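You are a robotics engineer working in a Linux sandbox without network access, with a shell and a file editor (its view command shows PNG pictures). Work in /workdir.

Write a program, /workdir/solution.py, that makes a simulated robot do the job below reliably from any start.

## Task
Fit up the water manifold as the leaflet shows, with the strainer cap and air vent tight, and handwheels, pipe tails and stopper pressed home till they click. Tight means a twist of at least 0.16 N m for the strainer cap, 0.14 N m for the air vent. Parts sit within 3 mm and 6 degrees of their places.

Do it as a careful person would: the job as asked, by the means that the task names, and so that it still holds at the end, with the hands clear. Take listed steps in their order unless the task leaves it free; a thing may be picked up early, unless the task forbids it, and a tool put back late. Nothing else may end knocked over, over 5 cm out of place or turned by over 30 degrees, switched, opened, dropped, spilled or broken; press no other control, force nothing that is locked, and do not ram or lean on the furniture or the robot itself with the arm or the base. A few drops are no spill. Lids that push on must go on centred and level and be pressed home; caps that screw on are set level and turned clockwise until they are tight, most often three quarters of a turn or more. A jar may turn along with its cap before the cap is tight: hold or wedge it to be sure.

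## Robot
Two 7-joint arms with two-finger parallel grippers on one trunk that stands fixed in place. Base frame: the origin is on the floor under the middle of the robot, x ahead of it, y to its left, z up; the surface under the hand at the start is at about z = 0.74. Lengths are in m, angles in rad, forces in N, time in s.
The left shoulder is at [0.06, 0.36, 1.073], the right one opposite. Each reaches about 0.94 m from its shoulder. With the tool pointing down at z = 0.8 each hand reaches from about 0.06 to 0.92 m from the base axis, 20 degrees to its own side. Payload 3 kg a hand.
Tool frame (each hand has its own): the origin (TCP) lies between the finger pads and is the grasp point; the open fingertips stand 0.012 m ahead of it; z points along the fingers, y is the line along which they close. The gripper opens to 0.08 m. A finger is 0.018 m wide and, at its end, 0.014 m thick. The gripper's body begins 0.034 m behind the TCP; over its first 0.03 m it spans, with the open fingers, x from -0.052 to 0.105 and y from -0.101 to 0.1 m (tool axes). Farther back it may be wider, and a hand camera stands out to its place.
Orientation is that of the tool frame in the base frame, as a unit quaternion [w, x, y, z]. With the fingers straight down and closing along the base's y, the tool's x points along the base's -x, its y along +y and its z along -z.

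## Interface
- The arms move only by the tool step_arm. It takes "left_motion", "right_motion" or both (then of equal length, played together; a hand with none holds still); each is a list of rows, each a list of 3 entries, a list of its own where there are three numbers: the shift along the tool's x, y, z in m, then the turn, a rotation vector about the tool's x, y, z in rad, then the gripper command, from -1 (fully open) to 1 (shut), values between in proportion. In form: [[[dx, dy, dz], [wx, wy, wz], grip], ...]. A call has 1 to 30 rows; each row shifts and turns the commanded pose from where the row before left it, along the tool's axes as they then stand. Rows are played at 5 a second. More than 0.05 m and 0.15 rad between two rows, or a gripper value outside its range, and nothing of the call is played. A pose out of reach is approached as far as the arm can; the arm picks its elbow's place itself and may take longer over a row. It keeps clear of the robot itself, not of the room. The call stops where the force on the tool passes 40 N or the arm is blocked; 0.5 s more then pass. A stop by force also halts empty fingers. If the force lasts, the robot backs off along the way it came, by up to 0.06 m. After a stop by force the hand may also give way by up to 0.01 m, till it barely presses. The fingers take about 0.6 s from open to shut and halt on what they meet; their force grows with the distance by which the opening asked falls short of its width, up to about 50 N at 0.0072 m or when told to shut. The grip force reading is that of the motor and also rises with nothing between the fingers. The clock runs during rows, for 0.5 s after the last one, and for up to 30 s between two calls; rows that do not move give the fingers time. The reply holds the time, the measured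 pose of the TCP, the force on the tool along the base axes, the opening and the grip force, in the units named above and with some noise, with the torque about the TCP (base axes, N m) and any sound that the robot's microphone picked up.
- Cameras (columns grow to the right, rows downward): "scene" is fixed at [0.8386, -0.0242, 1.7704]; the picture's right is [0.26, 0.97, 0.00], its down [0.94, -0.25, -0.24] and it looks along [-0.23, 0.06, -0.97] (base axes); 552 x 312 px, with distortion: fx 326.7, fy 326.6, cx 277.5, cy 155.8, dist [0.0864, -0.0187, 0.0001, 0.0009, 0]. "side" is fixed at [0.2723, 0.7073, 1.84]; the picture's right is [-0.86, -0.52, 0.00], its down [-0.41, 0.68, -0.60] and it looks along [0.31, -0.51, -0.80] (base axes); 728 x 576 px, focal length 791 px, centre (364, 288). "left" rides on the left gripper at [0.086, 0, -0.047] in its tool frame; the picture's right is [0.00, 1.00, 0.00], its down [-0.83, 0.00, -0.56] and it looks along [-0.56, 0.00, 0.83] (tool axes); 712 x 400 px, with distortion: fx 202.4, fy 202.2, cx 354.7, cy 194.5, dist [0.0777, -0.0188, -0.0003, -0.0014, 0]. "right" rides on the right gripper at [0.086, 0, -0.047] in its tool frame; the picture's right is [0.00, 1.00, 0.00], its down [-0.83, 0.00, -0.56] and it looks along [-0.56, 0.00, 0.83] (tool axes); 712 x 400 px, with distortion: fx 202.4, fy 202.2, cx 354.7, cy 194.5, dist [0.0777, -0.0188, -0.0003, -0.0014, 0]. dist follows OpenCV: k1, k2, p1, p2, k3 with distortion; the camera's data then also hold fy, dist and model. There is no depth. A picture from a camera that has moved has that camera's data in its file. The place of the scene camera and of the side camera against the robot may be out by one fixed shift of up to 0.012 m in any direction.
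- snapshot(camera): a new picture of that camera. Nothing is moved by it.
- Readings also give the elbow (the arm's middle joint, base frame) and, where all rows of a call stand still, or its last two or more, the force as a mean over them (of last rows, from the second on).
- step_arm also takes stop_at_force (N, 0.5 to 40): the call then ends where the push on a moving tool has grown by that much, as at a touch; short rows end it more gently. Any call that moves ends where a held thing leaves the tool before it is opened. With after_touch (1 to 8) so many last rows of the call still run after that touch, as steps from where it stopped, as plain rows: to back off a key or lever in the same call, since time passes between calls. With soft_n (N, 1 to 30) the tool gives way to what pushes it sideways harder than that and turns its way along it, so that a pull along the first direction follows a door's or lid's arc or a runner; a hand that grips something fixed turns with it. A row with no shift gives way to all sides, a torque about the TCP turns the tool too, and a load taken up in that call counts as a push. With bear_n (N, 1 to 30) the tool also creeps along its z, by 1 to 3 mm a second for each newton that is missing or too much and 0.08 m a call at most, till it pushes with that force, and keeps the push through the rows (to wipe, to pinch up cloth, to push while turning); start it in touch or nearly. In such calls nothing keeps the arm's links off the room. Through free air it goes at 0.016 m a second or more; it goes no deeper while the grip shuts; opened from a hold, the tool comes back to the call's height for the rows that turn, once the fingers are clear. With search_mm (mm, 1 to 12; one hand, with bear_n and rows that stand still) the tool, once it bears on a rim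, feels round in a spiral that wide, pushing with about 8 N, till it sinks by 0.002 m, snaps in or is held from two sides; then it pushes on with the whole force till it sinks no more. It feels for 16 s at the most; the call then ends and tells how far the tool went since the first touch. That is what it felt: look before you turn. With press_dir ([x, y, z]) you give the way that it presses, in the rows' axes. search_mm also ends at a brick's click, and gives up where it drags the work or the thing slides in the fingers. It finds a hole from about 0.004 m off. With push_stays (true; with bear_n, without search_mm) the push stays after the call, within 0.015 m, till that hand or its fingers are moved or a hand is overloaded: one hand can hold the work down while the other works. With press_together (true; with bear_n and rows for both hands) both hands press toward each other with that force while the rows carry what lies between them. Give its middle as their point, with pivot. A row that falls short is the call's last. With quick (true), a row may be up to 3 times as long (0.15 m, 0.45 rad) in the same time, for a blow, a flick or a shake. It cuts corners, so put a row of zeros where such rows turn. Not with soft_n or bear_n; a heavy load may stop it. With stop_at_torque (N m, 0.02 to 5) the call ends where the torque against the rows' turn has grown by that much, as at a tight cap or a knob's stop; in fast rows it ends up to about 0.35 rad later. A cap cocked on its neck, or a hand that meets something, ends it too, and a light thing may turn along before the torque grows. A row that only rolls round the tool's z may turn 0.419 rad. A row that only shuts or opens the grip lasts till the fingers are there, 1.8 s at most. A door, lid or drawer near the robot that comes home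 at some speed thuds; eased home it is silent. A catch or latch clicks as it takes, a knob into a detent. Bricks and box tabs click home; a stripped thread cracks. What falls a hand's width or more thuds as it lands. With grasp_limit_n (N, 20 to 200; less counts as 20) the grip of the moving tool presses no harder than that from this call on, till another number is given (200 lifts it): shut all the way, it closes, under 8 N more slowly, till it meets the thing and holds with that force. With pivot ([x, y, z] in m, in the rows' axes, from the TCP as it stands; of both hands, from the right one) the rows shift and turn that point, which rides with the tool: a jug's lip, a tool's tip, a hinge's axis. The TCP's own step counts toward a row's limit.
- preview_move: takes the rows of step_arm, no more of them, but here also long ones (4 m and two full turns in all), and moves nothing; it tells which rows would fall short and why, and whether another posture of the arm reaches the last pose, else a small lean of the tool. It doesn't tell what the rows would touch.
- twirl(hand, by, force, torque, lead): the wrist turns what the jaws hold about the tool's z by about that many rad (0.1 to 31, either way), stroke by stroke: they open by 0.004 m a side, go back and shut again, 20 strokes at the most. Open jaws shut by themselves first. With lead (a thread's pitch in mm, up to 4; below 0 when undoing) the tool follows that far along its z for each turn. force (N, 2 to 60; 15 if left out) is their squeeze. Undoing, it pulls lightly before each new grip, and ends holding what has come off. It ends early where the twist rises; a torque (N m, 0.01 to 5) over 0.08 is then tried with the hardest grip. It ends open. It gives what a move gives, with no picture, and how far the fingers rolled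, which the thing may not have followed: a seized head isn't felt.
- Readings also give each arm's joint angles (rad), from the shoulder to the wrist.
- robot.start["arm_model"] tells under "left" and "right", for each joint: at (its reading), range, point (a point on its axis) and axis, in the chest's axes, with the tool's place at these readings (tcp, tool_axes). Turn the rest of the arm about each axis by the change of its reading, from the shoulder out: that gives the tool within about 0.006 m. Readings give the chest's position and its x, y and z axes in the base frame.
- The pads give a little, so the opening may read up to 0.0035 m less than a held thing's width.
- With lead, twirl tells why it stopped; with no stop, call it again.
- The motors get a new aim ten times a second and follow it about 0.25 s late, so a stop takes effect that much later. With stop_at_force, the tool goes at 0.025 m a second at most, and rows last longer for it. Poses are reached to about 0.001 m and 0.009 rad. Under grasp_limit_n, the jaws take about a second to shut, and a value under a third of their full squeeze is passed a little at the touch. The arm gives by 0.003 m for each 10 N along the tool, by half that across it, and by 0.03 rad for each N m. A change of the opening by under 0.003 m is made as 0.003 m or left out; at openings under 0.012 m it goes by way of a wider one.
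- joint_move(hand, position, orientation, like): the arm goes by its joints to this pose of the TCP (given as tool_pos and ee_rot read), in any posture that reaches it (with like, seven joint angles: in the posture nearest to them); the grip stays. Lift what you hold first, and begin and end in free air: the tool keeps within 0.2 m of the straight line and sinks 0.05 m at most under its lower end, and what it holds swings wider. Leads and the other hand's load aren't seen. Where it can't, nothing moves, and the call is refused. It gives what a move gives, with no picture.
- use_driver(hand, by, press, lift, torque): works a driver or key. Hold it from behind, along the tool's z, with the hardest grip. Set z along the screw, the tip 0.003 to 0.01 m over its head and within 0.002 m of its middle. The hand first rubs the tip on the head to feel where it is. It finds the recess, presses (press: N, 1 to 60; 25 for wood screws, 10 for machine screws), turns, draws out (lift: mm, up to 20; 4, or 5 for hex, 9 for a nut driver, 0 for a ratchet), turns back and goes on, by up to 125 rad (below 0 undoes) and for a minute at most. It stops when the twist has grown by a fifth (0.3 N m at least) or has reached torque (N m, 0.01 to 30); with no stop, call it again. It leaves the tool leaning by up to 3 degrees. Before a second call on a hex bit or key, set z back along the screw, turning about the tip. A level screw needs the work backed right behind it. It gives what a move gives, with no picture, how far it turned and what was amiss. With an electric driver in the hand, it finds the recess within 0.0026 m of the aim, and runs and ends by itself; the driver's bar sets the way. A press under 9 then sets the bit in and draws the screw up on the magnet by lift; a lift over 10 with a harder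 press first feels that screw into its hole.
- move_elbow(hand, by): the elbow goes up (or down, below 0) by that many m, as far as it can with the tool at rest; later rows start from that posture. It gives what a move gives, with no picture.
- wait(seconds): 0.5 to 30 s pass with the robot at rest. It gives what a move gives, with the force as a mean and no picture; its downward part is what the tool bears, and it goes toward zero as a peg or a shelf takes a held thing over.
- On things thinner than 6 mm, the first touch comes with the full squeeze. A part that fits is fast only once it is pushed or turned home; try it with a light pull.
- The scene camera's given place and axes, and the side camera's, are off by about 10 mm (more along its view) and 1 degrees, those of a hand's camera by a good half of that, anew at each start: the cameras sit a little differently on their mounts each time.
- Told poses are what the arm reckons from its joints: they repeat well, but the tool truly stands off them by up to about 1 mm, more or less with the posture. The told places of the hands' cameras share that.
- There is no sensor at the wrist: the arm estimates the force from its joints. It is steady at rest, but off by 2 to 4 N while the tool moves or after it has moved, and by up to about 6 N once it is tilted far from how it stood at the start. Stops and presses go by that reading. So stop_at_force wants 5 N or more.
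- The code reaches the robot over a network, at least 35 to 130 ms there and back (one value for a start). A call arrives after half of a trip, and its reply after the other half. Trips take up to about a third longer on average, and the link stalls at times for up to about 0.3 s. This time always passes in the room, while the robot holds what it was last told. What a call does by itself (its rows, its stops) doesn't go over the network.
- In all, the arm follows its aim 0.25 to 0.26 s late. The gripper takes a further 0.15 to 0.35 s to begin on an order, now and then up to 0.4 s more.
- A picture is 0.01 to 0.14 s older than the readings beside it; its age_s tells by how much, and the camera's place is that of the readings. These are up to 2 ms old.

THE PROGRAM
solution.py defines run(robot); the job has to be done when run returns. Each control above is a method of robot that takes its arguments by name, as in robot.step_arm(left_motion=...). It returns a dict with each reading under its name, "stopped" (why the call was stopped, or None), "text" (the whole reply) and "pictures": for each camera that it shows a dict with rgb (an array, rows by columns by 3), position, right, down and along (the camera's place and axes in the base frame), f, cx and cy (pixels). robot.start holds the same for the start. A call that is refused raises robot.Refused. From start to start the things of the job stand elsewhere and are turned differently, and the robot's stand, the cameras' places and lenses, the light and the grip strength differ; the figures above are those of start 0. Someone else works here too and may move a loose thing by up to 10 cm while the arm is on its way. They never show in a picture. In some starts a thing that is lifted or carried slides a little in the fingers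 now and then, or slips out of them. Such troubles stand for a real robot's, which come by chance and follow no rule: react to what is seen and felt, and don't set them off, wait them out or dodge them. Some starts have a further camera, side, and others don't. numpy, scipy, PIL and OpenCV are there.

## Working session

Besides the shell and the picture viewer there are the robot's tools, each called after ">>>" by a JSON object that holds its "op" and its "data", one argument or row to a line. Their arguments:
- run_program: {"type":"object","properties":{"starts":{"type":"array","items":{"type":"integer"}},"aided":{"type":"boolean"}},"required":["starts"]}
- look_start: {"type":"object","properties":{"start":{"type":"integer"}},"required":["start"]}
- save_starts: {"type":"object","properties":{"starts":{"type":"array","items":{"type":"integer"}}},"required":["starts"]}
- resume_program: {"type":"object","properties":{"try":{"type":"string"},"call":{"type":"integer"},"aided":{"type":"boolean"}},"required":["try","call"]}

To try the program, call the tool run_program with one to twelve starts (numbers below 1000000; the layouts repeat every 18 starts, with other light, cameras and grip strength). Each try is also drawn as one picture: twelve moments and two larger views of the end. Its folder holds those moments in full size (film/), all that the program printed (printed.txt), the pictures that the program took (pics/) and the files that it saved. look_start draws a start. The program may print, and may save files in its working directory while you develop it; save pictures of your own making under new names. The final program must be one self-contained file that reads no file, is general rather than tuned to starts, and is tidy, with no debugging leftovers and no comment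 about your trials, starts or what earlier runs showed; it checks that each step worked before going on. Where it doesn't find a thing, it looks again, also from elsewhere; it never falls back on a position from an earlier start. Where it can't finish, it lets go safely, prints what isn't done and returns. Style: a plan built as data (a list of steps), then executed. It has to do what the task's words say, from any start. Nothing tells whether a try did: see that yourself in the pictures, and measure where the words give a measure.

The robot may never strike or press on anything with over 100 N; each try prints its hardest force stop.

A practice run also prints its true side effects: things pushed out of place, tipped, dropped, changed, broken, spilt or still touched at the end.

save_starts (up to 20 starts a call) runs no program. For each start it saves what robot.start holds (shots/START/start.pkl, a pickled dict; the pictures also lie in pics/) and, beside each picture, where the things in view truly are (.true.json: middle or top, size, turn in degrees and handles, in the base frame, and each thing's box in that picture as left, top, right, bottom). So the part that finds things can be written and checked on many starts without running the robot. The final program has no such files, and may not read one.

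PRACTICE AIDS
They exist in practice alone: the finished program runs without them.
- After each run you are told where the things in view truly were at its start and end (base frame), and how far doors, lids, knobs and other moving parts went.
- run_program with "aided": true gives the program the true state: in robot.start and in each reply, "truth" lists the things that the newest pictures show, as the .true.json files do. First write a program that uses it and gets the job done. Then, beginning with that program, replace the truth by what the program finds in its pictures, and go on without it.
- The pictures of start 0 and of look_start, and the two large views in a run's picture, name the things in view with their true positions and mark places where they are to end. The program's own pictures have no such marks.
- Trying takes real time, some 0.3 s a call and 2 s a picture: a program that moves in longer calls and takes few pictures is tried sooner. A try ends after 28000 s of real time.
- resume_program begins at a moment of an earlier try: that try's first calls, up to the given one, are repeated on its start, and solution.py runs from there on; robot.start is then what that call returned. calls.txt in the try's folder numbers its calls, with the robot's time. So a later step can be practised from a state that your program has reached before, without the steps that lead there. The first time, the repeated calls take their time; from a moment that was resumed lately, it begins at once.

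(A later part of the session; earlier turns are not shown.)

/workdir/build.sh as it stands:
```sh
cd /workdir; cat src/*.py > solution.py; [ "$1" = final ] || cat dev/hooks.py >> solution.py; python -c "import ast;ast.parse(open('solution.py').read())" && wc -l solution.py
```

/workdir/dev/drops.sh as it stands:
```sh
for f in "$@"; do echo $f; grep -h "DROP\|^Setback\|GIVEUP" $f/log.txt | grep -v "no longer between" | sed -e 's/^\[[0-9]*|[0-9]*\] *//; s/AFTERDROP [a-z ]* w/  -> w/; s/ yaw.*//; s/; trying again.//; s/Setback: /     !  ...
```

```bash
cd /workdir && sed -n 200,700p src/g_job.py
```

```text
    def any_grip(self, part):
        """A plain grip, else a skew one; at a pinch the hand may dent the cloth."""
        for dent in (0.0, 0.03, 0.06):
            obstacles = self.scene.obstacles(part, dent)
            grip = self.plain_grip(part, obstacles) or cheapest(self.skew_grips(part, obstacles) if lying(part.pose) else [])
            if grip:
                return grip
        return None

    def within_grasp(self, part):
        grip = part.pose and self.plain_grip(part)
        return grip and grip.cost < EASY

    def resting(self, arm, next_arm):
        """Where the held part is put down for the next arm: upright if the grip allows it, else in any way that it can rest."""
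        part, obstacles = arm.held, self.scene.obstacles()
        spots, room = self.scene.free_spots()
        costs = 0.06 / np.minimum(room, 0.09) + np.linalg.norm(spots - arm.pose.place, axis=1)
        for each in (arm, next_arm):
            far = np.linalg.norm((spots - each.shoulder)[:, :2], axis=1)
            costs += 20 * np.maximum(0, far - 0.73) + 20 * np.maximum(0, 0.56 - far)
        for tilt in (0, *(90 - math.degrees(rise) for rise in part.shape.lying), 90, 180):
            pitch = min(np.arange(-50, 70, 0.5), key=lambda each: abs(tilt_of(tool_axes(0, each) @ arm.hold.axis) - tilt) + abs(each) / 10)
            if abs(tilt_of(tool_axes(0, pitch) @ arm.hold.axis) - tilt) > 4:
                continue
            options = []
            for index, yaw in itertools.product(np.argsort(costs)[:120:8], YAWS[::2]):
                axes = tool_axes(yaw, pitch) @ arm.hold.axes
                spot, axis = spots[index], axes[:, 2]
                target = Pose((spot - axis * part.shape.length / 2) * [1, 1, 0] + UP * (spot[2] + part.shape.lowest(axis[2])), axes)
                tool = target @ arm.hold.inverse()
                drop = max(0.0, MM - self.headroom(tool, arm.width + 0.016))
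                if drop < (6 * MM if lying(target) else MM) and arm.strain(tool) < math.inf:
                    grip = self.grip(arm, tool.shifted(drop * UP), arm.width, obstacles)
                    options.append((grip.cost + costs[index], grip, replace(part, pose=target)))
            grips = []
            for cost, grip, placed in sorted(options, key=lambda option: option[0]):
                if cost < min((each.cost - 1 for each in grips), default=math.inf):
                    then = self.giving_grip(placed) if tilt else cheapest(
                        each for each in self.grips(placed, [part.shape.grip], [0], YAWS[::3]) if each.arm is next_arm)
                    grips += [replace(grip, cost=cost + then.cost)] if then else []
            if grips:
                return cheapest(grips)
        raise Trouble(f"there is no room to put the {part.name} down")

    def handing(self, giver, taker):
        """Where the two tools meet to pass the held part: (cost, giver's tool, the taker's tool in the part's axes, opening)."""
        part, shape = giver.held, giver.held.shape
        giving = giver.hold.inverse() @ box_points(hand_boxes(giver.width), 4 * MM)
        takes = []
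        for yaw in heading(giver.hold.inverse().axes[:, 1]) + np.arange(0, 360, 90):
            for height in max(shape.grip, shape.give + 0.02) + np.arange(0, 12, 1.5) * MM:
                take = Pose(UP * height, tool_axes(yaw))
                width = pinch(shape, take.inverse())
                if width and min(gap(hand_boxes(width + extra), take.inverse() @ giving) for extra in (0, 0.008, 0.016)) > 2.5 * MM:
                    takes.append((take, width))
                    break
        obstacles, options = self.scene.obstacles(part), []
        for rise, angle in itertools.product(np.radians((0, 15, 30, 45, 60)), np.radians(range(0, 360, 30))):
            axes = along(UP, np.array([0, taker.side * math.cos(rise), math.sin(rise)])).axes @ turn(UP * angle)
            for (take, width), height in itertools.product(takes, (0.88, 0.92, 0.96, 1.0)):
                pose = Pose(np.array([0.53, 0, height]), axes)
                tools = (giver, pose @ giver.hold.inverse()), (taker, pose @ take)
                cost = sum(arm.strain(tool) + (1 + tool.axis[2]) ** 2 for arm, tool in tools) + 8 * (height - 0.88)
                options.append((cost, tools, take, width))
        for cost, tools, take, width in sorted(options, key=lambda option: option[0]):
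            if cost < math.inf and all(gap(hand_boxes(0.06), each.inverse() @ obstacles) > 0.02 and self.headroom(each, 0.06) > 0.03
                                       for _, tool in tools for each in (tool, tool.shifted(-HOVER * tool.axis))):
                return tools[0][1], take, width
        raise Trouble(f"there is no way to pass the {part.name} to the other hand")

    def route(self, arm, end, obstacles):
        """Poses that lead up, across as low as is clear, and down to the end."""
        start, boxes = arm.pose, hand_boxes(arm.opening)
        if arm.held:
            load = arm.hold @ arm.held.shape.skin
            boxes = np.vstack([boxes, [[load.min(0), load.max(0) + SLIDE * UP]]])
        corners = box_points(boxes)
        for height in np.arange(min(max(start.place[2], end.place[2]), 0.95), 1.2, 0.015):
            rising, sinking = ([arm.eased(each) for each in straight(pose, pose.shifted(UP * max(0.0, height - pose.place[2])))]
                               for pose in (start, end))
            first, last = rising[-1], sinking[-1]
            across = arm.path(first, last)
            if all(gap(boxes, pose.inverse() @ obstacles) > 0.014 and (pose @ corners)[:, 2].min() > BOARD_TOP + 0.014
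                   and arm.wrist_clears(pose, obstacles) for pose in [first] + across + arm.path(first, last, 0.015)):
                return joined([start] + rising + across + sinking[-2::-1] + [end])
        raise Trouble(f"the {arm.hand} hand has no clear way to its next pose")


# ---------------------------------------------------------------- doing the job

class Fitter:
    def __init__(self, robot):
        self.rig = Rig(robot)
        self.arms = [Arm(self.rig, hand) for hand in HANDS]
        self.scene = Scene(make_parts())
        self.planner = Planner(self.scene, self.arms)
        self.parts = {part.name: part for part in self.scene.parts}
        self.drawn = np.zeros(3)

    def other(self, arm):
        return self.arms[arm is self.arms[0]]

    # ---- moving

    @staticmethod
    def station(arm, x, y, z, yaw, pitch):
        return Pose(np.array([x, arm.side * y, z]), tool_axes(arm.side * yaw, pitch))

    def travel(self, arm, end):
        """Takes the tool to a pose in free air, over whatever is in between."""
        end, known = arm.eased(end), self.scene.leaflet is not None
        for _ in range(4):
            stopped = arm.play(self.planner.route(arm, end, self.scene.obstacles(arm.held)) if known else arm.path(arm.pose, end))
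            if np.linalg.norm(arm.pose.place - end.place) < 6 * MM and angle_between(arm.pose, end) < 0.03:
                return
            if stopped and ("force" in stopped or "outside" in stopped):
                break
            arm.mend_posture()
        raise Trouble(f"the {arm.hand} hand did not get to its pose ({stopped})")

    def park(self, arm):
        home = self.station(arm, *PARK)
        if np.linalg.norm(arm.pose.place - home.place) > 0.02:
            self.travel(arm, home)
            arm.mend_posture()

    def alone(self, arm):
        self.park(self.other(arm))

    # ---- looking

    def tour(self, stations):
        views = []
        for arm in self.arms:
            self.alone(arm)
            arm.open(0.08)
            for station in stations:
                self.travel(arm, self.station(arm, *station))
                views.append(arm.look())
        return views

    def start(self):
        views = self.tour(SURVEY)
        cameras = [arm.camera for arm in self.arms]
        balance(views, cameras)
        calibrate(views, cameras)
        self.survey(views)

    def survey(self, views=None):
        """Reads the whole table afresh, from further places too if something is missing."""
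        views = views or self.tour(SURVEY)
        self.scene.read(views)
        if not all(part.pose for part in self.scene.parts):
            more = self.tour(SECOND_SURVEY)
            self.scene.read(more + views)

    def circle_round(self, arm, point, count):
        """Pictures of a point from other sides."""
        views, obstacles = [], self.scene.obstacles(arm.held)
        facing = heading(-arm.pose.axes[:, 0])
        for swing in (70, -70, 140, -140, 35, -35, 0):
            tools = [Pose(point + UP * height - level(math.radians(facing + swing)) * back, tool_axes(facing + swing, pitch))
                     for back, pitch in ((0, 0), (0.06, 10), (0.12, 25)) for height in (0.11, 0.15)]
            tool = next((tool for tool in tools if arm.strain(tool) < 2 and gap(hand_boxes(0.08), tool.inverse() @ obstacles) > 0.02), None)
            if tool and len(views) < count:
                self.travel(arm, tool)
                views.append(arm.look())
        return views

    def confirm(self, arm, part):
        """Measures the part from close by; tells whether it is still about where it was."""
        before = part.pose
        views = [arm.look()]
        if lying(before):
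            views += self.circle_round(arm, part.middle(), 1)
        shifts = grid(np.arange(-24, 25, 3) * MM, np.arange(-24, 25, 3) * MM, [0.0]).reshape(-1, 3)
        for more in (0, 2):
            views += self.circle_round(arm, part.middle(before), more)
            guesses = before, before.shifted(shifts[likeness(part, before, views, shifts).argmax()])
            pose = max((self.scene.settle(part, guess, views, (6, 3, 2)) for guess in guesses), key=lambda each: match(part, each, views))
            if match(part, pose, views) > 0.75:
                part.pose = pose
                break
        else:
            self.scene.find([part], views, np.linalg.norm((FLOOR_PLAN - before.place)[..., :2], axis=2) < 0.16)
        return part.pose and np.linalg.norm(part.middle() - part.middle(before)) < 6 * MM and part.pose.axis @ before.axis > 0.98

    @staticmethod
    def check_hold(arm, view):
        """Looks how a part that is held by its top now sits in the fingers; tells whether it has slid."""
        if arm.hold.axis[2] > -0.7:
            return False
        slid = slid_hold(arm.held, arm.hold, view)
        arm.hold = slid or arm.hold
        if arm.held.shape is TAIL:
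            tool = Pose(view.tool_place, view.tool_axes)
            pose, spread = tool @ arm.hold, freedom((0.7, 0.5, 1), (0, 4, 0), tool.axes)
            arm.hold = tool.inverse() @ Pose(*refine([view], arm.held.probes, pose.place, pose.axes, spread, pivot=arm.hold.inverse().place))
        return bool(slid)

    def measure_manifold(self, arm, view):
        """Takes the manifold's place from this view, or from further ones if it is not where it was; tells whether this view did."""
        known = self.scene.manifold
        view.screen(np.vstack([self.scene.obstacles()] + ([arm.pose @ arm.hold @ arm.held.shape.skin] if arm.held else [])))
        seen = Pose(*refine([view], manifold_probes, known.place, known.axes, freedom((4, 4, 0.5), (0.15, 0.15, 2)), (9, 5, 3, 2)))
        if manifold_fits(view, seen):
            self.scene.move_manifold(seen)
            return True
        view.screen(np.zeros((0, 3)))
        views = [view] + self.circle_round(arm, known.place + 0.1 * UP, 3)
        seen = find_manifold(views)
        for each in views:
            each.screen(seen @ known.inverse() @ self.scene.obstacles())
        if fit_score(views, manifold_probes, seen) < 0.4:
            raise Trouble("the manifold is not where it was")
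        self.scene.move_manifold(seen)
        return False

    # ---- handling

    def take(self, grip, part):
        arm = grip.arm
        self.travel(arm, grip.tool.shifted(HOVER / 2 * UP))
        arm.open(grip.opening)
        stopped = arm.line(grip.tool, stop_at_force=9)
        if stopped and np.linalg.norm(arm.pose.place - grip.tool.place) > 2.5 * MM:
            raise Trouble(f"the fingers met something on the way down to the {part.name}")
        if not arm.shut(grip.width):
            raise Trouble(f"the fingers shut at {arm.opening / MM:.0f} mm on the {part.name}")
        hold = arm.pose.inverse() @ part.pose
        if abs(hold.axis[1]) < 0.9:
            point = hold @ (UP * hold.inverse().place[2])
            axes = turn(np.cross(hold.axis, unit(hold.axis * [1, 0, 1]))) @ hold.axes
            hold = Pose(point * [1, 0, 1] - axes[:, 2] * hold.inverse().place[2], axes)
        part.unsure |= part.shape is TAIL and lying(part.pose)
        arm.held, arm.hold, arm.width, part.pose = part, hold, grip.width, None
        self.rig.clicked = False

    def put_down(self, arm, next_arm):
        """Sets the held part on a free spot."""
        part = arm.held
        for _ in range(3):
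            grip = self.planner.resting(arm, next_arm)
            self.travel(arm, grip.tool.shifted(UP * (SLIDE + 0.014)))
            before = arm.hold
            if not self.check_hold(arm, arm.look()) and angle_between(before, arm.hold) < 0.03:
                break
        arm.line(grip.tool.shifted(-0.01 * UP), stride=0.003, stop_at_force=5)
        part.pose = grip.tool @ arm.hold
        arm.open(grip.opening)
        arm.shift(HOVER * UP)

    @staticmethod
    def aligned(arm, target):
        """The tool pose, turned as little as may be from the present one, that brings the held part's foot and axis to the target's."""
        now = arm.pose @ arm.hold
        swing = np.cross(now.axis, target.axis)
        return Pose(target.place, turn(unit(swing) * math.asin(np.linalg.norm(swing))) @ now.axes) @ arm.hold.inverse()

    def hand_over(self, giver):
        """Passes the held part to the other hand, which takes it by the top."""
        part, taker = giver.held, self.other(giver)
        tool, take, width = self.planner.handing(giver, taker)
        self.travel(giver, tool)
        taker.open(width + 0.016)
        meeting = giver.pose @ giver.hold @ take
        self.travel(taker, meeting.shifted(-0.14 * meeting.axis))
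        taker.line(meeting.shifted(-0.03 * meeting.axis))
        if taker.line(meeting, stop_at_force=10) or not taker.shut(width):
            taker.open(width + 0.016)
            taker.shift(-0.14 * taker.pose.axis)
            raise Trouble(f"the {taker.hand} hand did not get hold of the {part.name}")
        taker.held, taker.hold, taker.width = part, take.inverse(), width
        giver.open(giver.width + 0.014)
        giver.shift(-0.1 * giver.pose.axis)
        self.park(giver)
        return taker

    def fetch(self, step):
        """Ends with the part upright in a hand that can fit it, and returns that arm."""
        part, planner, fresh = self.parts[step.part], self.planner, False
        for _ in range(14):
            if part.pose is None:
                raise Trouble(f"the {part.name} is no longer where it was")
            ready = planner.fitting_grip(part, step) if upright(part.pose) else planner.giving_grip(part)
            grip = ready or planner.any_grip(part)
            if not grip:
                raise Trouble(f"the fingers cannot get at the {part.name}")
            arm = grip.arm
            self.alone(arm)
            if fresh is not arm:
                arm.open(0.08)
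                self.travel(arm, grip.tool.shifted(HOVER * UP))
                fresh = self.confirm(arm, part) and arm
                continue
            axis, fresh = part.pose.axis, False
            fitter = min(self.arms, key=lambda each: planner.fitting_cost(each, part, step))
            self.take(grip, part)
            arm.shift(0.03 * UP)
            if ready and axis[2] > 0.95:
                return arm
            if ready:
                self.put_down(self.hand_over(arm), fitter)
            else:
                self.put_down(arm, fitter if axis[2] > 0.9 else arm)
        raise Trouble(f"the {part.name} could not be brought into a hand")

    # ---- fitting

    def depth(self, arm, step):
        return (self.scene.manifold @ step.mouth - (arm.pose @ arm.hold).place)[2]

    def insert(self, arm, step):
        """Lowers the held part into its seat, feeling for it if it lands on the rim; returns the grip there."""
        part, measured = arm.held, False
        for _ in range(6):
            grip = self.planner.placing(arm, part, arm.hold, arm.width, self.planner.seat(step).shifted(2 * MM * UP))
            if not grip:
                raise Trouble(f"the hand has no room to fit the {part.name}")
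            self.travel(arm, grip.tool.shifted(UP * (step.home + SLIDE + 0.012)))
            view = arm.look()
            self.check_hold(arm, view)
            measured = not measured and not self.measure_manifold(arm, view)
            if measured:
                continue
            tool = self.aligned(arm, standing(self.scene.manifold @ step.mouth))
            if angle_between(tool, arm.pose) > 0.06 or np.linalg.norm((tool.place - arm.pose.place)[:2]) > 0.008:
                continue
            for height in (7 * MM, 2 * MM, -step.home - 7 * MM):
                if arm.line(tool.shifted(height * UP), stride=0.003, stop_at_force=6):
                    break
            if self.depth(arm, step) < min(step.entered / 2, step.entered - 1.5 * MM):
                arm.rest(bear_n=8, search_mm=3, press_dir=(-UP @ arm.pose.axes).tolist())
                if step.entered > 0.01:
                    arm.shift(-UP * max(MM, step.home + 7 * MM - self.depth(arm, step)), stride=0.003, stop_at_force=6)
            if 0.65 * step.entered < self.depth(arm, step) < step.home + 4 * MM:
                return grip
            arm.shift(UP * (max(0.0, self.depth(arm, step)) + 0.016))
        raise Trouble(f"the {part.name} did not find its seat")

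    def regrip(self, step):
        """Takes hold of a part that was left in its seat; returns the grip."""
        part = self.parts[step.part]
        grip = self.planner.fitting_grip(replace(part, pose=self.planner.seat(step)), step)
        if grip:
            self.alone(grip.arm)
            grip.arm.open(0.08)
            self.travel(grip.arm, grip.tool.shifted(0.05 * UP))
            grip = self.see_in_seat(grip.arm, step) is not None and self.planner.fitting_grip(part, step)
        if not grip:
            raise Trouble(f"the {part.name} is nowhere to be seen")
        self.alone(grip.arm)
        self.take(grip, part)
        return grip

    def press_home(self, arm, step):
        """Presses harder and harder till the part clicks; if it never does, a light pull tells whether it is fast already."""
        for force, stride in (25, 0.002), (38, 0.002), (40, 0.005):
            aim = arm.pose.shifted(-UP * (0.028 + max(0.0, step.home - self.depth(arm, step))))
            if not arm.line(aim, stride, stop_at_force=force):
                arm.shift(arm.pose.place - aim.place)
            if self.rig.clicked:
                return
        if not arm.shift(8 * MM * UP, stride=0.0005, stop_at_force=8):
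            if arm.held.unsure:
                arm.hold = arm.held.upended(arm.hold)
            raise Trouble(f"the {arm.held.name} did not click")
        arm.shift(-2 * MM * UP)

    def screw_tight(self, arm, step):
        """Turns the part clockwise till the twist rises well over what counts as tight."""
        part = arm.held
        part.pose, arm.held = arm.pose @ arm.hold, None
        for _ in range(3):
            reply = self.rig.call("twirl", hand=arm.hand, by=31, force=20, torque=2 * step.twist, lead=1.5)
            arm.grip = 1 - arm.opening / 0.04
            if reply["stopped"]:
                break
        if "torque" not in (reply["stopped"] or ""):
            raise Trouble(f"the {part.name} did not come tight: {reply['stopped']}")

    def draw_near(self, step):
        """Slides the manifold a little toward an arm if neither can reach a screwed seat from straight above."""
        seat = self.scene.manifold @ step.mouth
        toward = min(((arm.shoulder - seat) * [1, 1, 0] for arm in self.arms), key=np.linalg.norm)
        if np.linalg.norm(toward) < 0.792:
            return
        by = unit(toward) * min(np.linalg.norm(toward) - 0.782, 0.04 - np.linalg.norm(self.drawn))
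        options = []
        for outlet in OUTLETS:
            handle = Part("outlet", OUTLET, "brass", standing(self.scene.manifold @ (outlet - UP * OUTLET.length)))
            obstacles = self.scene.obstacles()
            obstacles = obstacles[np.linalg.norm((obstacles - handle.pose.place)[:, :2], axis=1) > OUTLET.radius + 1.5 * MM]
            options += [replace(grip, cost=grip.cost + 5 * np.linalg.norm(outlet - step.mouth))
                        for grip in self.planner.grips(handle, [OUTLET.length], (0, 10, 20), obstacles=obstacles)]
        grip = cheapest(options)
        if not grip:
            raise Trouble("the manifold is out of reach")
        arm, handle = grip.arm, self.scene.manifold.inverse() @ grip.tool
        self.alone(arm)
        arm.open(grip.opening)
        self.travel(arm, grip.tool.shifted(0.04 * UP))
        if not self.measure_manifold(arm, arm.look()):
            self.travel(arm, (self.scene.manifold @ handle).shifted(0.04 * UP))
        if arm.line(self.scene.manifold @ handle, stop_at_force=9) or not arm.shut(grip.width):
            raise Trouble("the fingers did not get hold of the manifold")
        before = arm.pose.place
        arm.shift(by, stride=0.005, stop_at_force=30)
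        self.drawn += arm.pose.place - before
        self.scene.move_manifold(self.scene.manifold.shifted(arm.pose.place - before))
        arm.open(grip.opening)
        arm.shift(HOVER * UP)
        self.measure_manifold(arm, arm.look())

    def see_in_seat(self, arm, step):
        """Looks for the part in its seat; tells how far it stands above its place, or None if it is not there."""
        part, views = self.parts[step.part], [arm.look()]
        for more in (0, 2):
            views += self.circle_round(arm, self.planner.seat(step).place + UP * part.shape.length, more)
            self.measure_manifold(arm, views[-1])
            for view in views:
                view.screen(self.scene.obstacles(part))
            rise = rise_in_seat(part, self.planner.seat(step), step.home, views)
            if rise is not None and abs(rise) < 0.7 * SEATED:
                break
        part.pose = None if rise is None else self.planner.seat(step).shifted(rise * UP)
        return rise

    def fit(self, step):
        part = self.parts[step.part]
        if step.means == "screw":
            self.draw_near(step)
        grip = self.insert(self.fetch(step), step) if part.pose else self.regrip(step)
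        arm = grip.arm
        if step.means == "press":
            self.press_home(arm, step)
        elif step.means == "screw":
            self.screw_tight(arm, step)
        arm.open(grip.opening)
        part.pose = self.planner.seat(step)
        arm.shift(0.05 * UP)
        arm.open(0.08)
        rise = self.see_in_seat(arm, step)
        if rise is None or rise > SEATED:
            raise Trouble(f"the {part.name} is not seen at its place")
        part.pose, part.fitted = self.planner.seat(step), True

    def work_through(self, steps):
        """Does these steps, the easy ones first; after a setback it reads the table afresh and tries again."""
        setbacks, upset = 0, False
        while steps := [step for step in steps if not self.parts[step.part].fitted]:
            try:
                if upset:
                    self.let_go()
                    self.survey()
                    upset = False
                self.fit(next((step for step in steps if self.planner.within_grasp(self.parts[step.part])), steps[setbacks % len(steps)]))
            except Trouble as trouble:
                setbacks, upset = setbacks + 1, True
                if setbacks > SETBACKS:
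                    raise
                print(f"Setback: {trouble}; trying again.")

    def let_go(self):
        """Puts down what the hands hold, and lifts them clear."""
        for arm in self.arms:
            if arm.held:
                try:
                    arm.shift(0.03 * UP)
                    self.alone(arm)
                    self.put_down(arm, arm)
                except Trouble:
                    if arm.held:
                        arm.shift(UP * (TABLE - arm.pose.place[2]), stop_at_force=6)
            if arm.pose.place[2] < 0.9:
                arm.open(arm.opening + 0.008)
                arm.shift(0.05 * UP)

    def stand_back(self):
        self.let_go()
        for arm in self.arms:
            self.park(arm)


def run(robot):
    fitter, plan = Fitter(robot), leaflet_plan()
    try:
        try:
            fitter.start()
            for steps in plan:
                fitter.work_through(steps)
        finally:
            fitter.stand_back()
    except Trouble as trouble:
        print(f"Stopping: {trouble}.")
    missing = [part.name for part in fitter.scene.parts if not part.fitted]
    print("Not fitted: " + ", ".join(missing) + "." if missing else "The manifold is fitted up.")
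```

```bash
cd /workdir && bash dev/drops.sh runs/026_start*; bash build.sh; cat dev/drop.py >> solution.py
```

```text
runs/026_start12

strainer [672.4 24.1 829.2]  -> w15-39 truth ([0.618, 0.022, 0.751], 90) found ([0.617, 0.021, 0.752], 89)  ! the strainer is no longer where it was  ! the strainer is nowhere to be seen GIVEUP strainer the strainer is nowhere to be seen 
strainer cap [673.4 -2. 867.6]  -> w105-119 truth ([0.649, 0.025, 0.755], 0) found ([0.649, 0.024, 0.755], 0) 
air vent [529.9 -12.3 892.6]  -> w124-138 truth ([0.316, -0.028, 0.754], 90) found ([0.316, -0.028, 0.754], 90) 
blue wheel [716.8 119.4 918.9]  -> w152-166 truth ([0.752, 0.021, 0.755], 66) found ([0.752, 0.02, 0.755], 67) 
green wheel [686.6 178.1 880.4]  -> w176-190 truth ([0.683, 0.241, 0.761], 0) found ([0.683, 0.24, 0.761], 0) 
green tail [ 654.7 -249.7 943.9]  -> w203-217 truth ([0.539, -0.22, 0.747], 90) found ([0.539, -0.221, 0.747], 90)  ! the green tail did not click 
stopper [533.8 -17.6 930. ]  -> w244-258 truth ([0.298, -0.14, 0.751], 91) found ([0.298, -0.141, 0.751], 91) 

runs/026_start2

strainer [541.2 111.5 905.4]  -> w15-29 truth ([0.598, 0.194, 0.776], 0) found ([0.599, 0.193, 0.777], 0) 
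strainer [536. 106.8 906.7]  -> w30-44 truth ([0.593, 0.187, 0.776], 0) found ([0.594, 0.186, 0.777], 0)  ! the fingers shut at 0 mm on the air vent 
air vent [775.9 445.4 784.7]  -> w68-82 truth ([0.75, 0.396, 0.754], 90) found ([0.752, 0.396, 0.754], 91) 
yellow wheel [616.4 17.3 881.3]  -> w95-109 truth ([0.658, 0.096, 0.753], 0) found ([0.659, 0.096, 0.753], 0) 
green tail [545.7 -85.8 914.8]  -> w119-133 truth ([0.564, -0.108, 0.756], 90) found ([0.564, -0.109, 0.757], 89) 
stopper [641.8 -91.5 872.7]  -> w149-173 truth ([0.62, -0.054, 0.759], 81) found None 
yellow tail [ 601.6 -128.9 930.2]  -> w174-198 truth ([0.627, -0.249, 0.79], 0) found ([0.627, -0.25, 0.79], 0) GIVEUP stopper the manifold is not where it was 

runs/026_start4

strainer cap [631.5 100.5 885.2]  -> w18-42 truth ([0.648, 0.327, 0.755], 0) found ([0.648, 0.328, 0.755], 0)  ! the fingers shut at 0 mm on the air vent  ! the fingers shut at 0 mm on the air vent GIVEUP air vent the fingers shut at 0 mm on the air vent 
green wheel [640. 106.7 882. ]  -> w102-116 truth ([0.638, 0.154, 0.761], 0) found ([0.638, 0.155, 0.762], 0) 
yellow tail [ 596. -234. 943.5]  -> w132-146 truth ([0.603, -0.277, 0.752], 84) found ([0.604, -0.277, 0.752], 83) 
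stopper [635.5 96.1 897.8]  -> w160-174 truth ([0.676, 0.009, 0.75], 83) found ([0.675, 0.011, 0.752], 93) 

runs/026_start6

strainer [664.7 281.3 906.2]  -> w15-39 truth ([0.658, 0.345, 0.759], 90) found ([0.658, 0.345, 0.76], 93)  ! the strainer is no longer where it was 
strainer [690.1 370.5 792.4]  -> w69-93 truth ([0.665, 0.373, 0.758], 90) found None GIVEUP strainer the strainer is nowhere to be seen 
air vent [793.7 179.9 891.6]  -> w101-115 truth ([0.82, 0.19, 0.762], 90) found ([0.82, 0.191, 0.762], 90) 
yellow wheel [658.4 -94. 864.4]  -> w130-154 truth ([0.616, -0.073, 0.776], 143) found None GIVEUP yellow wheel the yellow handwheel is nowhere to be seen 
blue tail [ 680.9 -480.5 959. ]  -> w161-175 truth ([0.68, -0.44, 0.756], 90) found ([0.68, -0.441, 0.756], 90) 
green tail [586.7 -99.1 930.4]  -> w185-199 truth ([0.554, -0.147, 0.756], 90) found ([0.554, -0.147, 0.756], 90) 
stopper [ 744.8 -340.1 825.5]  -> w201-215 truth ([0.819, -0.401, 0.75], 81) found ([0.82, -0.401, 0.75], 80)  ! the fingers cannot get at the green tail  ! the fingers cannot get at the green tail GIVEUP green tail the fingers cannot get at the green pipe tail 

1946 solution.py
```

>>> {"op": "run_program", "data": {
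  "starts": [6,12,3,9],
  "aided": true
}}

```text
start 6: the program ran to its end; ended at 1884 s after 735 calls; force stops 2, the hardest at 45 N; side effects: none; picture: runs/027_start6/film.png
truly, at the start (base frame, m): water manifold middle [0.623, -0.066, 0.776], turned -90.0 degrees; strainer middle [0.664, 0.319, 0.776], turned -31.0 degrees; strainer cap middle [0.763, 0.245, 0.763], turned -144.0 degrees; air vent middle [0.824, 0.19, 0.762], turned 98.0 degrees; handwheel middle [0.822, 0.439, 0.753], turned -42.0 degrees; pipe tail middle [0.681, -0.479, 0.798], turned -82.0 degrees; handwheel middle [0.753, 0.319, 0.761], turned -125.0 degrees; pipe tail middle [0.582, -0.363, 0.798], turned -82.0 degrees; handwheel middle [0.567, 0.235, 0.753], turned 2.0 degrees; pipe tail middle [0.662, -0.351, 0.798], turned -82.0 degrees; handwheel middle [0.656, 0.274, 0.761], turned -103.0 degrees; blanking stopper middle [0.722, -0.411, 0.759], turned -169.0 degrees; valve parts board middle [0.714, 0.265, 0.744], turned -93.0 degrees; pipe board middle [0.67, -0.41, 0.752], turned -82.0 degrees
truly, at the end (base frame, m): water manifold middle [0.623, -0.065, 0.776], turned -90.0 degrees; strainer middle [0.658, 0.054, 0.792], turned -34.0 degrees; strainer cap middle [0.659, 0.054, 0.812], turned -138.0 degrees; air vent middle [0.658, -0.191, 0.822], turned 91.0 degrees; handwheel middle [0.658, 0.002, 0.816], turned -165.0 degrees; pipe tail middle [0.662, -0.542, 0.748], turned -82.0 degrees; handwheel middle [0.658, -0.046, 0.816], turned -176.0 degrees; pipe tail middle [0.588, -0.045, 0.834], turned -81.0 degrees; handwheel middle [0.612, -0.116, 0.765], turned 0.0 degrees; pipe tail middle [0.588, -0.093, 0.834], turned -122.0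 degrees; handwheel middle [0.658, -0.142, 0.816], turned -75.0 degrees; blanking stopper middle [0.588, -0.141, 0.805], turned -108.0 degrees; orange work t-shirt middle [0.662, -0.669, 0.784], its own corners (two of the hem, then the upper outer ends) [[0.67, -0.762, 0.743], [0.644, -0.658, 0.742], [0.791, -0.749, 0.752], [0.603, -0.737, 0.741]], the middle of its top edge [0.694, -0.559, 0.744], 12% lying open; pipe board middle [0.67, -0.41, 0.752], turned -82.0 degrees
GIVEUP yellow handwheel the yellow handwheel is nowhere to be seen
GIVEUP blue pipe tail the fingers cannot get at the blue pipe tail

start 12: the program ran to its end; ended at 2444 s after 973 calls; force stops 1, the hardest at 41 N; side effects: none; picture: runs/027_start12/film.png
truly, at the start (base frame, m): water manifold middle [0.684, -0.096, 0.776], turned 179.0 degrees; strainer middle [0.757, 0.248, 0.776], turned -88.0 degrees; strainer cap middle [0.723, 0.16, 0.763], turned -82.0 degrees; air vent middle [0.723, 0.1, 0.762], turned 85.0 degrees; handwheel middle [0.832, 0.008, 0.753], turned 67.0 degrees; pipe tail middle [0.705, -0.49, 0.798], turned -90.0 degrees; handwheel middle [0.682, 0.241, 0.761], turned -88.0 degrees; pipe tail middle [0.625, -0.36, 0.798], turned -90.0 degrees; handwheel middle [0.608, 0.265, 0.761], turned 142.0 degrees; pipe tail middle [0.705, -0.36, 0.798], turned -90.0 degrees; handwheel middle [0.655, 0.144, 0.761], turned -34.0 degrees; blanking stopper middle [0.648, -0.479, 0.758], turned 0.0 degrees; valve parts board middle [0.694, 0.181, 0.744], turned -88.0 degrees
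truly, at the end (base frame, m): water manifold middle [0.685, -0.095, 0.776], turned 178.0 degrees; strainer middle [0.803, -0.134, 0.792], turned 27.0 degrees; strainer cap middle [0.804, -0.134, 0.812], turned -173.0 degrees; air vent middle [0.559, -0.127, 0.822], turned 154.0 degrees; handwheel middle [0.752, -0.132, 0.816], turned -38.0 degrees; pipe tail middle [0.754, -0.063, 0.834], turned -95.0 degrees; handwheel middle [0.704, -0.131, 0.816], turned -23.0 degrees; pipe tail middle [0.706, -0.061, 0.834], turned 119.0 degrees; handwheel middle [0.656, -0.13, 0.816], turned -110.0 degrees; pipe tail middle [0.658, -0.06, 0.834], turned -92.0 degrees; handwheel middle [0.608, -0.128, 0.816], turned -37.0 degrees; blanking stopper middle [0.61, -0.058, 0.805], turned -162.0 degrees; orange work t-shirt middle [0.662, -0.719, 0.784], its own corners (two of the hem, then the upper outer ends) [[0.67, -0.812, 0.743], [0.644, -0.708, 0.742], [0.791, -0.799, 0.752], [0.603, -0.787, 0.741]], the middle of its top edge [0.694, -0.608, 0.745], 12% lying open; pipe board middle [0.705, -0.42, 0.752], turned -90.0 degrees

start 3: the program ran to its end; ended at 2008 s after 809 calls; force stops 2, the hardest at 44 N; side effects: none; picture: runs/027_start3/film.png
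truly, at the start (base frame, m): water manifold middle [0.6, -0.013, 0.776], turned 161.0 degrees; strainer middle [0.693, 0.343, 0.776], turned -69.0 degrees; strainer cap middle [0.7, 0.28, 0.763], turned -14.0 degrees; air vent middle [0.753, 0.319, 0.762], turned 8.0 degrees; handwheel middle [0.597, 0.396, 0.761], turned -61.0 degrees; pipe tail middle [0.619, -0.407, 0.798], turned -102.0 degrees; handwheel middle [0.652, 0.359, 0.761], turned -89.0 degrees; pipe tail middle [0.568, -0.263, 0.798], turned -102.0 degrees; handwheel middle [0.867, 0.313, 0.753], turned -62.0 degrees; pipe tail middle [0.646, -0.28, 0.798], turned -102.0 degrees; handwheel middle [0.597, 0.285, 0.761], turned -34.0 degrees; blanking stopper middle [0.632, -0.32, 0.759], turned -17.0 degrees; pipe board middle [0.634, -0.339, 0.752], turned -102.0 degrees; valve parts board middle [0.663, 0.3, 0.744], turned -89.0 degrees; leaflet middle [0.92, -0.034, 0.873], turned -91.0 degrees
truly, at the end (base frame, m): water manifold middle [0.6, -0.014, 0.776], turned 161.0 degrees; strainer middle [0.634, 0.092, 0.751], turned -124.0 degrees; strainer cap middle [0.702, -0.086, 0.812], turned -12.0 degrees; air vent middle [0.471, -0.005, 0.822], turned 71.0 degrees; handwheel middle [0.653, -0.069, 0.816], turned -63.0 degrees; pipe tail middle [0.676, -0.003, 0.834], turned -103.0 degrees; handwheel middle [0.608, -0.053, 0.816], turned -93.0 degrees; pipe tail middle [0.631, 0.013, 0.834], turned -104.0 degrees; handwheel middle [0.562, -0.037, 0.816], turned 97.0 degrees; pipe tail middle [0.586, 0.029, 0.834], turned 145.0 degrees; handwheel middle [0.517, -0.022, 0.816], turned -36.0 degrees; blanking stopper middle [0.54, 0.044, 0.805], turned -33.0 degrees; orange work t-shirt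 middle [0.612, -0.619, 0.784], its own corners (two of the hem, then the upper outer ends) [[0.62, -0.712, 0.743], [0.594, -0.608, 0.742], [0.741, -0.699, 0.752], [0.553, -0.687, 0.741]], the middle of its top edge [0.644, -0.508, 0.745], 12% lying open; pipe board middle [0.633, -0.339, 0.752], turned -102.0 degrees; valve parts board middle [0.663, 0.3, 0.744], turned -89.0 degrees
truly, parts that move: tile snapper lever turns from 0 (shut) to 55 (open) degrees: -0 at the start, -0 to -0 on the way, -0 at the end
GIVEUP strainer the strainer is nowhere to be seen

start 9: the program ran to its end; ended at 1582 s after 642 calls; force stops 1, the hardest at 44 N; side effects: none; picture: runs/027_start9/film.png
truly, at the start (base frame, m): water manifold middle [0.593, -0.026, 0.776], turned -16.0 degrees; strainer middle [0.689, 0.348, 0.776], turned -96.0 degrees; strainer cap middle [0.642, 0.266, 0.763], turned 69.0 degrees; air vent middle [0.524, 0.367, 0.762], turned 180.0 degrees; handwheel middle [0.766, 0.177, 0.753], turned 41.0 degrees; pipe tail middle [0.615, -0.394, 0.798], turned -86.0 degrees; handwheel middle [0.642, 0.356, 0.761], turned 132.0 degrees; pipe tail middle [0.527, -0.269, 0.798], turned -86.0 degrees; handwheel middle [0.592, 0.488, 0.753], turned 51.0 degrees; pipe tail middle [0.607, -0.264, 0.798], turned -86.0 degrees; handwheel middle [0.587, 0.304, 0.761], turned 64.0 degrees; blanking stopper middle [0.613, -0.306, 0.759], turned -45.0 degrees; pipe board middle [0.611, -0.324, 0.752], turned -86.0 degrees; valve parts board middle [0.617, 0.291, 0.744], turned -96.0 degrees; leaflet middle [0.907, 0.022, 0.873], turned -91.0 degrees
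truly, at the end (base frame, m): water manifold middle [0.593, -0.025, 0.776], turned -17.0 degrees; strainer middle [0.487, 0.042, 0.792], turned -99.0 degrees; strainer cap middle [0.488, 0.042, 0.812], turned 70.0 degrees; air vent middle [0.722, -0.027, 0.822], turned 66.0 degrees; handwheel middle [0.537, 0.028, 0.816], turned 39.0 degrees; pipe tail middle [0.518, -0.039, 0.834], turned -110.0 degrees; handwheel middle [0.583, 0.014, 0.816], turned 129.0 degrees; pipe tail middle [0.564, -0.053, 0.834], turned -157.0 degrees; handwheel middle [0.629, 0.0, 0.816], turned 19.0 degrees; pipe tail middle [0.61, -0.067, 0.834], turned -87.0 degrees; handwheel middle [0.675, -0.013, 0.816], turned 134.0 degrees; blanking stopper middle [0.656, -0.08, 0.805], turned -50.0 degrees; orange work t-shirt middle [0.612, -0.619, 0.784], its own corners (two of the hem, then the upper outer ends) [[0.62, -0.712, 0.743], [0.594, -0.608, 0.742], [0.741, -0.699, 0.752], [0.553, -0.687, 0.741]], the middle of its top edge [0.644, -0.508, 0.745], 12% lying open; pipe board middle [0.61, -0.324, 0.752], turned -86.0 degrees; valve parts board middle [0.617, 0.291, 0.744], turned -96.0 degrees
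```

```bash
cd /workdir && W=420 bash dev/drops.sh runs/027_start*
```

```text
runs/027_start12

strainer [670.8 24.9 829.4]  -> w15-29 truth ([0.789, 0.031, 0.751], 90) found ([0.79, 0.03, 0.751], 90) 
strainer [563.2 68.9 906.6]  -> w37-51 truth ([0.541, 0.145, 0.751], 90) found ([0.542, 0.144, 0.751], 91) 
strainer cap [647.5 23.8 831.5]  -> w60-74 truth ([0.654, 0.029, 0.755], 0) found ([0.654, 0.028, 0.755], 0) 
air vent [599.8 -1.9 909.5]  -> w79-93 truth ([0.549, -0.029, 0.763], 90) found ([0.55, -0.029, 0.764], 88) 
blue wheel [798.9 73.6 824.2]  -> w103-117 truth ([0.77, 0.024, 0.755], 66) found ([0.77, 0.023, 0.755], 64) 
green wheel [689.6 123. 880.6]  -> w118-132 truth ([0.686, 0.193, 0.761], 0) found ([0.687, 0.191, 0.762], 0)  ! the fingers shut at 31 mm on the blue wheel  ! the fingers shut at 31 mm on the blue wheel 
green tail [705.7 -62. 915.3]  -> w186-200 truth ([0.691, -0.063, 0.756], 90) found ([0.69, -0.064, 0.756], 90) 
stopper [586.9 73.8 944.3]  -> w211-225 truth ([0.479, 0.019, 0.75], 81) found ([0.479, 0.019, 0.751], 82) 

runs/027_start3

strainer [701.1 31.7 905.1]  -> w15-39 truth ([0.634, 0.092, 0.751], 90) found None GIVEUP strainer the strainer is nowhere to be seen 
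strainer cap [700.2 207.4 868.9]  -> w43-57 truth ([0.695, 0.281, 0.763], 0) found ([0.696, 0.281, 0.763], 0) 
green wheel [637.2 209.6 894.9]  -> w73-87 truth ([0.644, 0.296, 0.761], 0) found ([0.644, 0.296, 0.762], 0) 
green tail [ 584.3 -193.4 944.4]  -> w100-114 truth ([0.34, -0.517, 0.748], 90) found ([0.345, -0.52, 0.749], 90) 
yellow tail [ 639.3 -241.6 944.4]  -> w124-138 truth ([0.604, -0.301, 0.756], 90) found ([0.604, -0.301, 0.756], 90)  ! the yellow tail did not click 
stopper [ 699. -386.1 806.8]  -> w168-182 truth ([0.715, -0.37, 0.758], 81) found ([0.715, -0.37, 0.758], 83) 

runs/027_start6

strainer [664.2 281.4 906.9]  -> w15-29 truth ([0.665, 0.32, 0.776], 0) found ([0.665, 0.32, 0.777], 0) 
strainer [662.7 244.4 907.1]  -> w30-44 truth ([0.666, 0.321, 0.776], 0) found ([0.666, 0.321, 0.777], 0) 
air vent [793.1 180.8 893.4]  -> w52-66 truth ([0.822, 0.189, 0.762], 90) found ([0.822, 0.189, 0.762], 92) 
yellow wheel [657.8 -92.7 866.2]  -> w81-105 truth ([0.61, -0.116, 0.765], 89) found None GIVEUP yellow wheel the yellow handwheel is nowhere to be seen 
blue tail [ 680.9 -478.2 958. ]  -> w112-126 truth ([0.662, -0.542, 0.748], 90) found ([0.661, -0.54, 0.75], 93) 
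green tail [587.4 -85. 930.4]  -> w127-141 truth ([0.587, -0.172, 0.799], 0) found ([0.587, -0.173, 0.799], 0) 
stopper [ 700.4 -387.1 943. ]  -> w146-160 truth ([0.725, -0.41, 0.758], 81) found ([0.725, -0.411, 0.758], 81)  ! the fingers cannot get at the blue tail  ! the fingers cannot get at the blue tail GIVEUP blue tail the fingers cannot get at the blue pipe tail 

runs/027_start9

strainer cap [597.1 202.8 884.4]  -> w18-32 truth ([0.637, 0.271, 0.763], 0) found ([0.636, 0.272, 0.763], 0) 
air vent [708.8 478.3 786.2]  -> w37-51 truth ([0.682, 0.456, 0.754], 90) found ([0.681, 0.457, 0.754], 91) 
blue tail [ 537.1 -109.9 959.7]  -> w91-105 truth ([0.552, -0.119, 0.754], 82) found ([0.551, -0.117, 0.754], 82) 
stopper [ 792.4 -373. 806.3]  -> w122-136 truth ([0.764, -0.338, 0.75], 81) found ([0.764, -0.337, 0.75], 80) 
```

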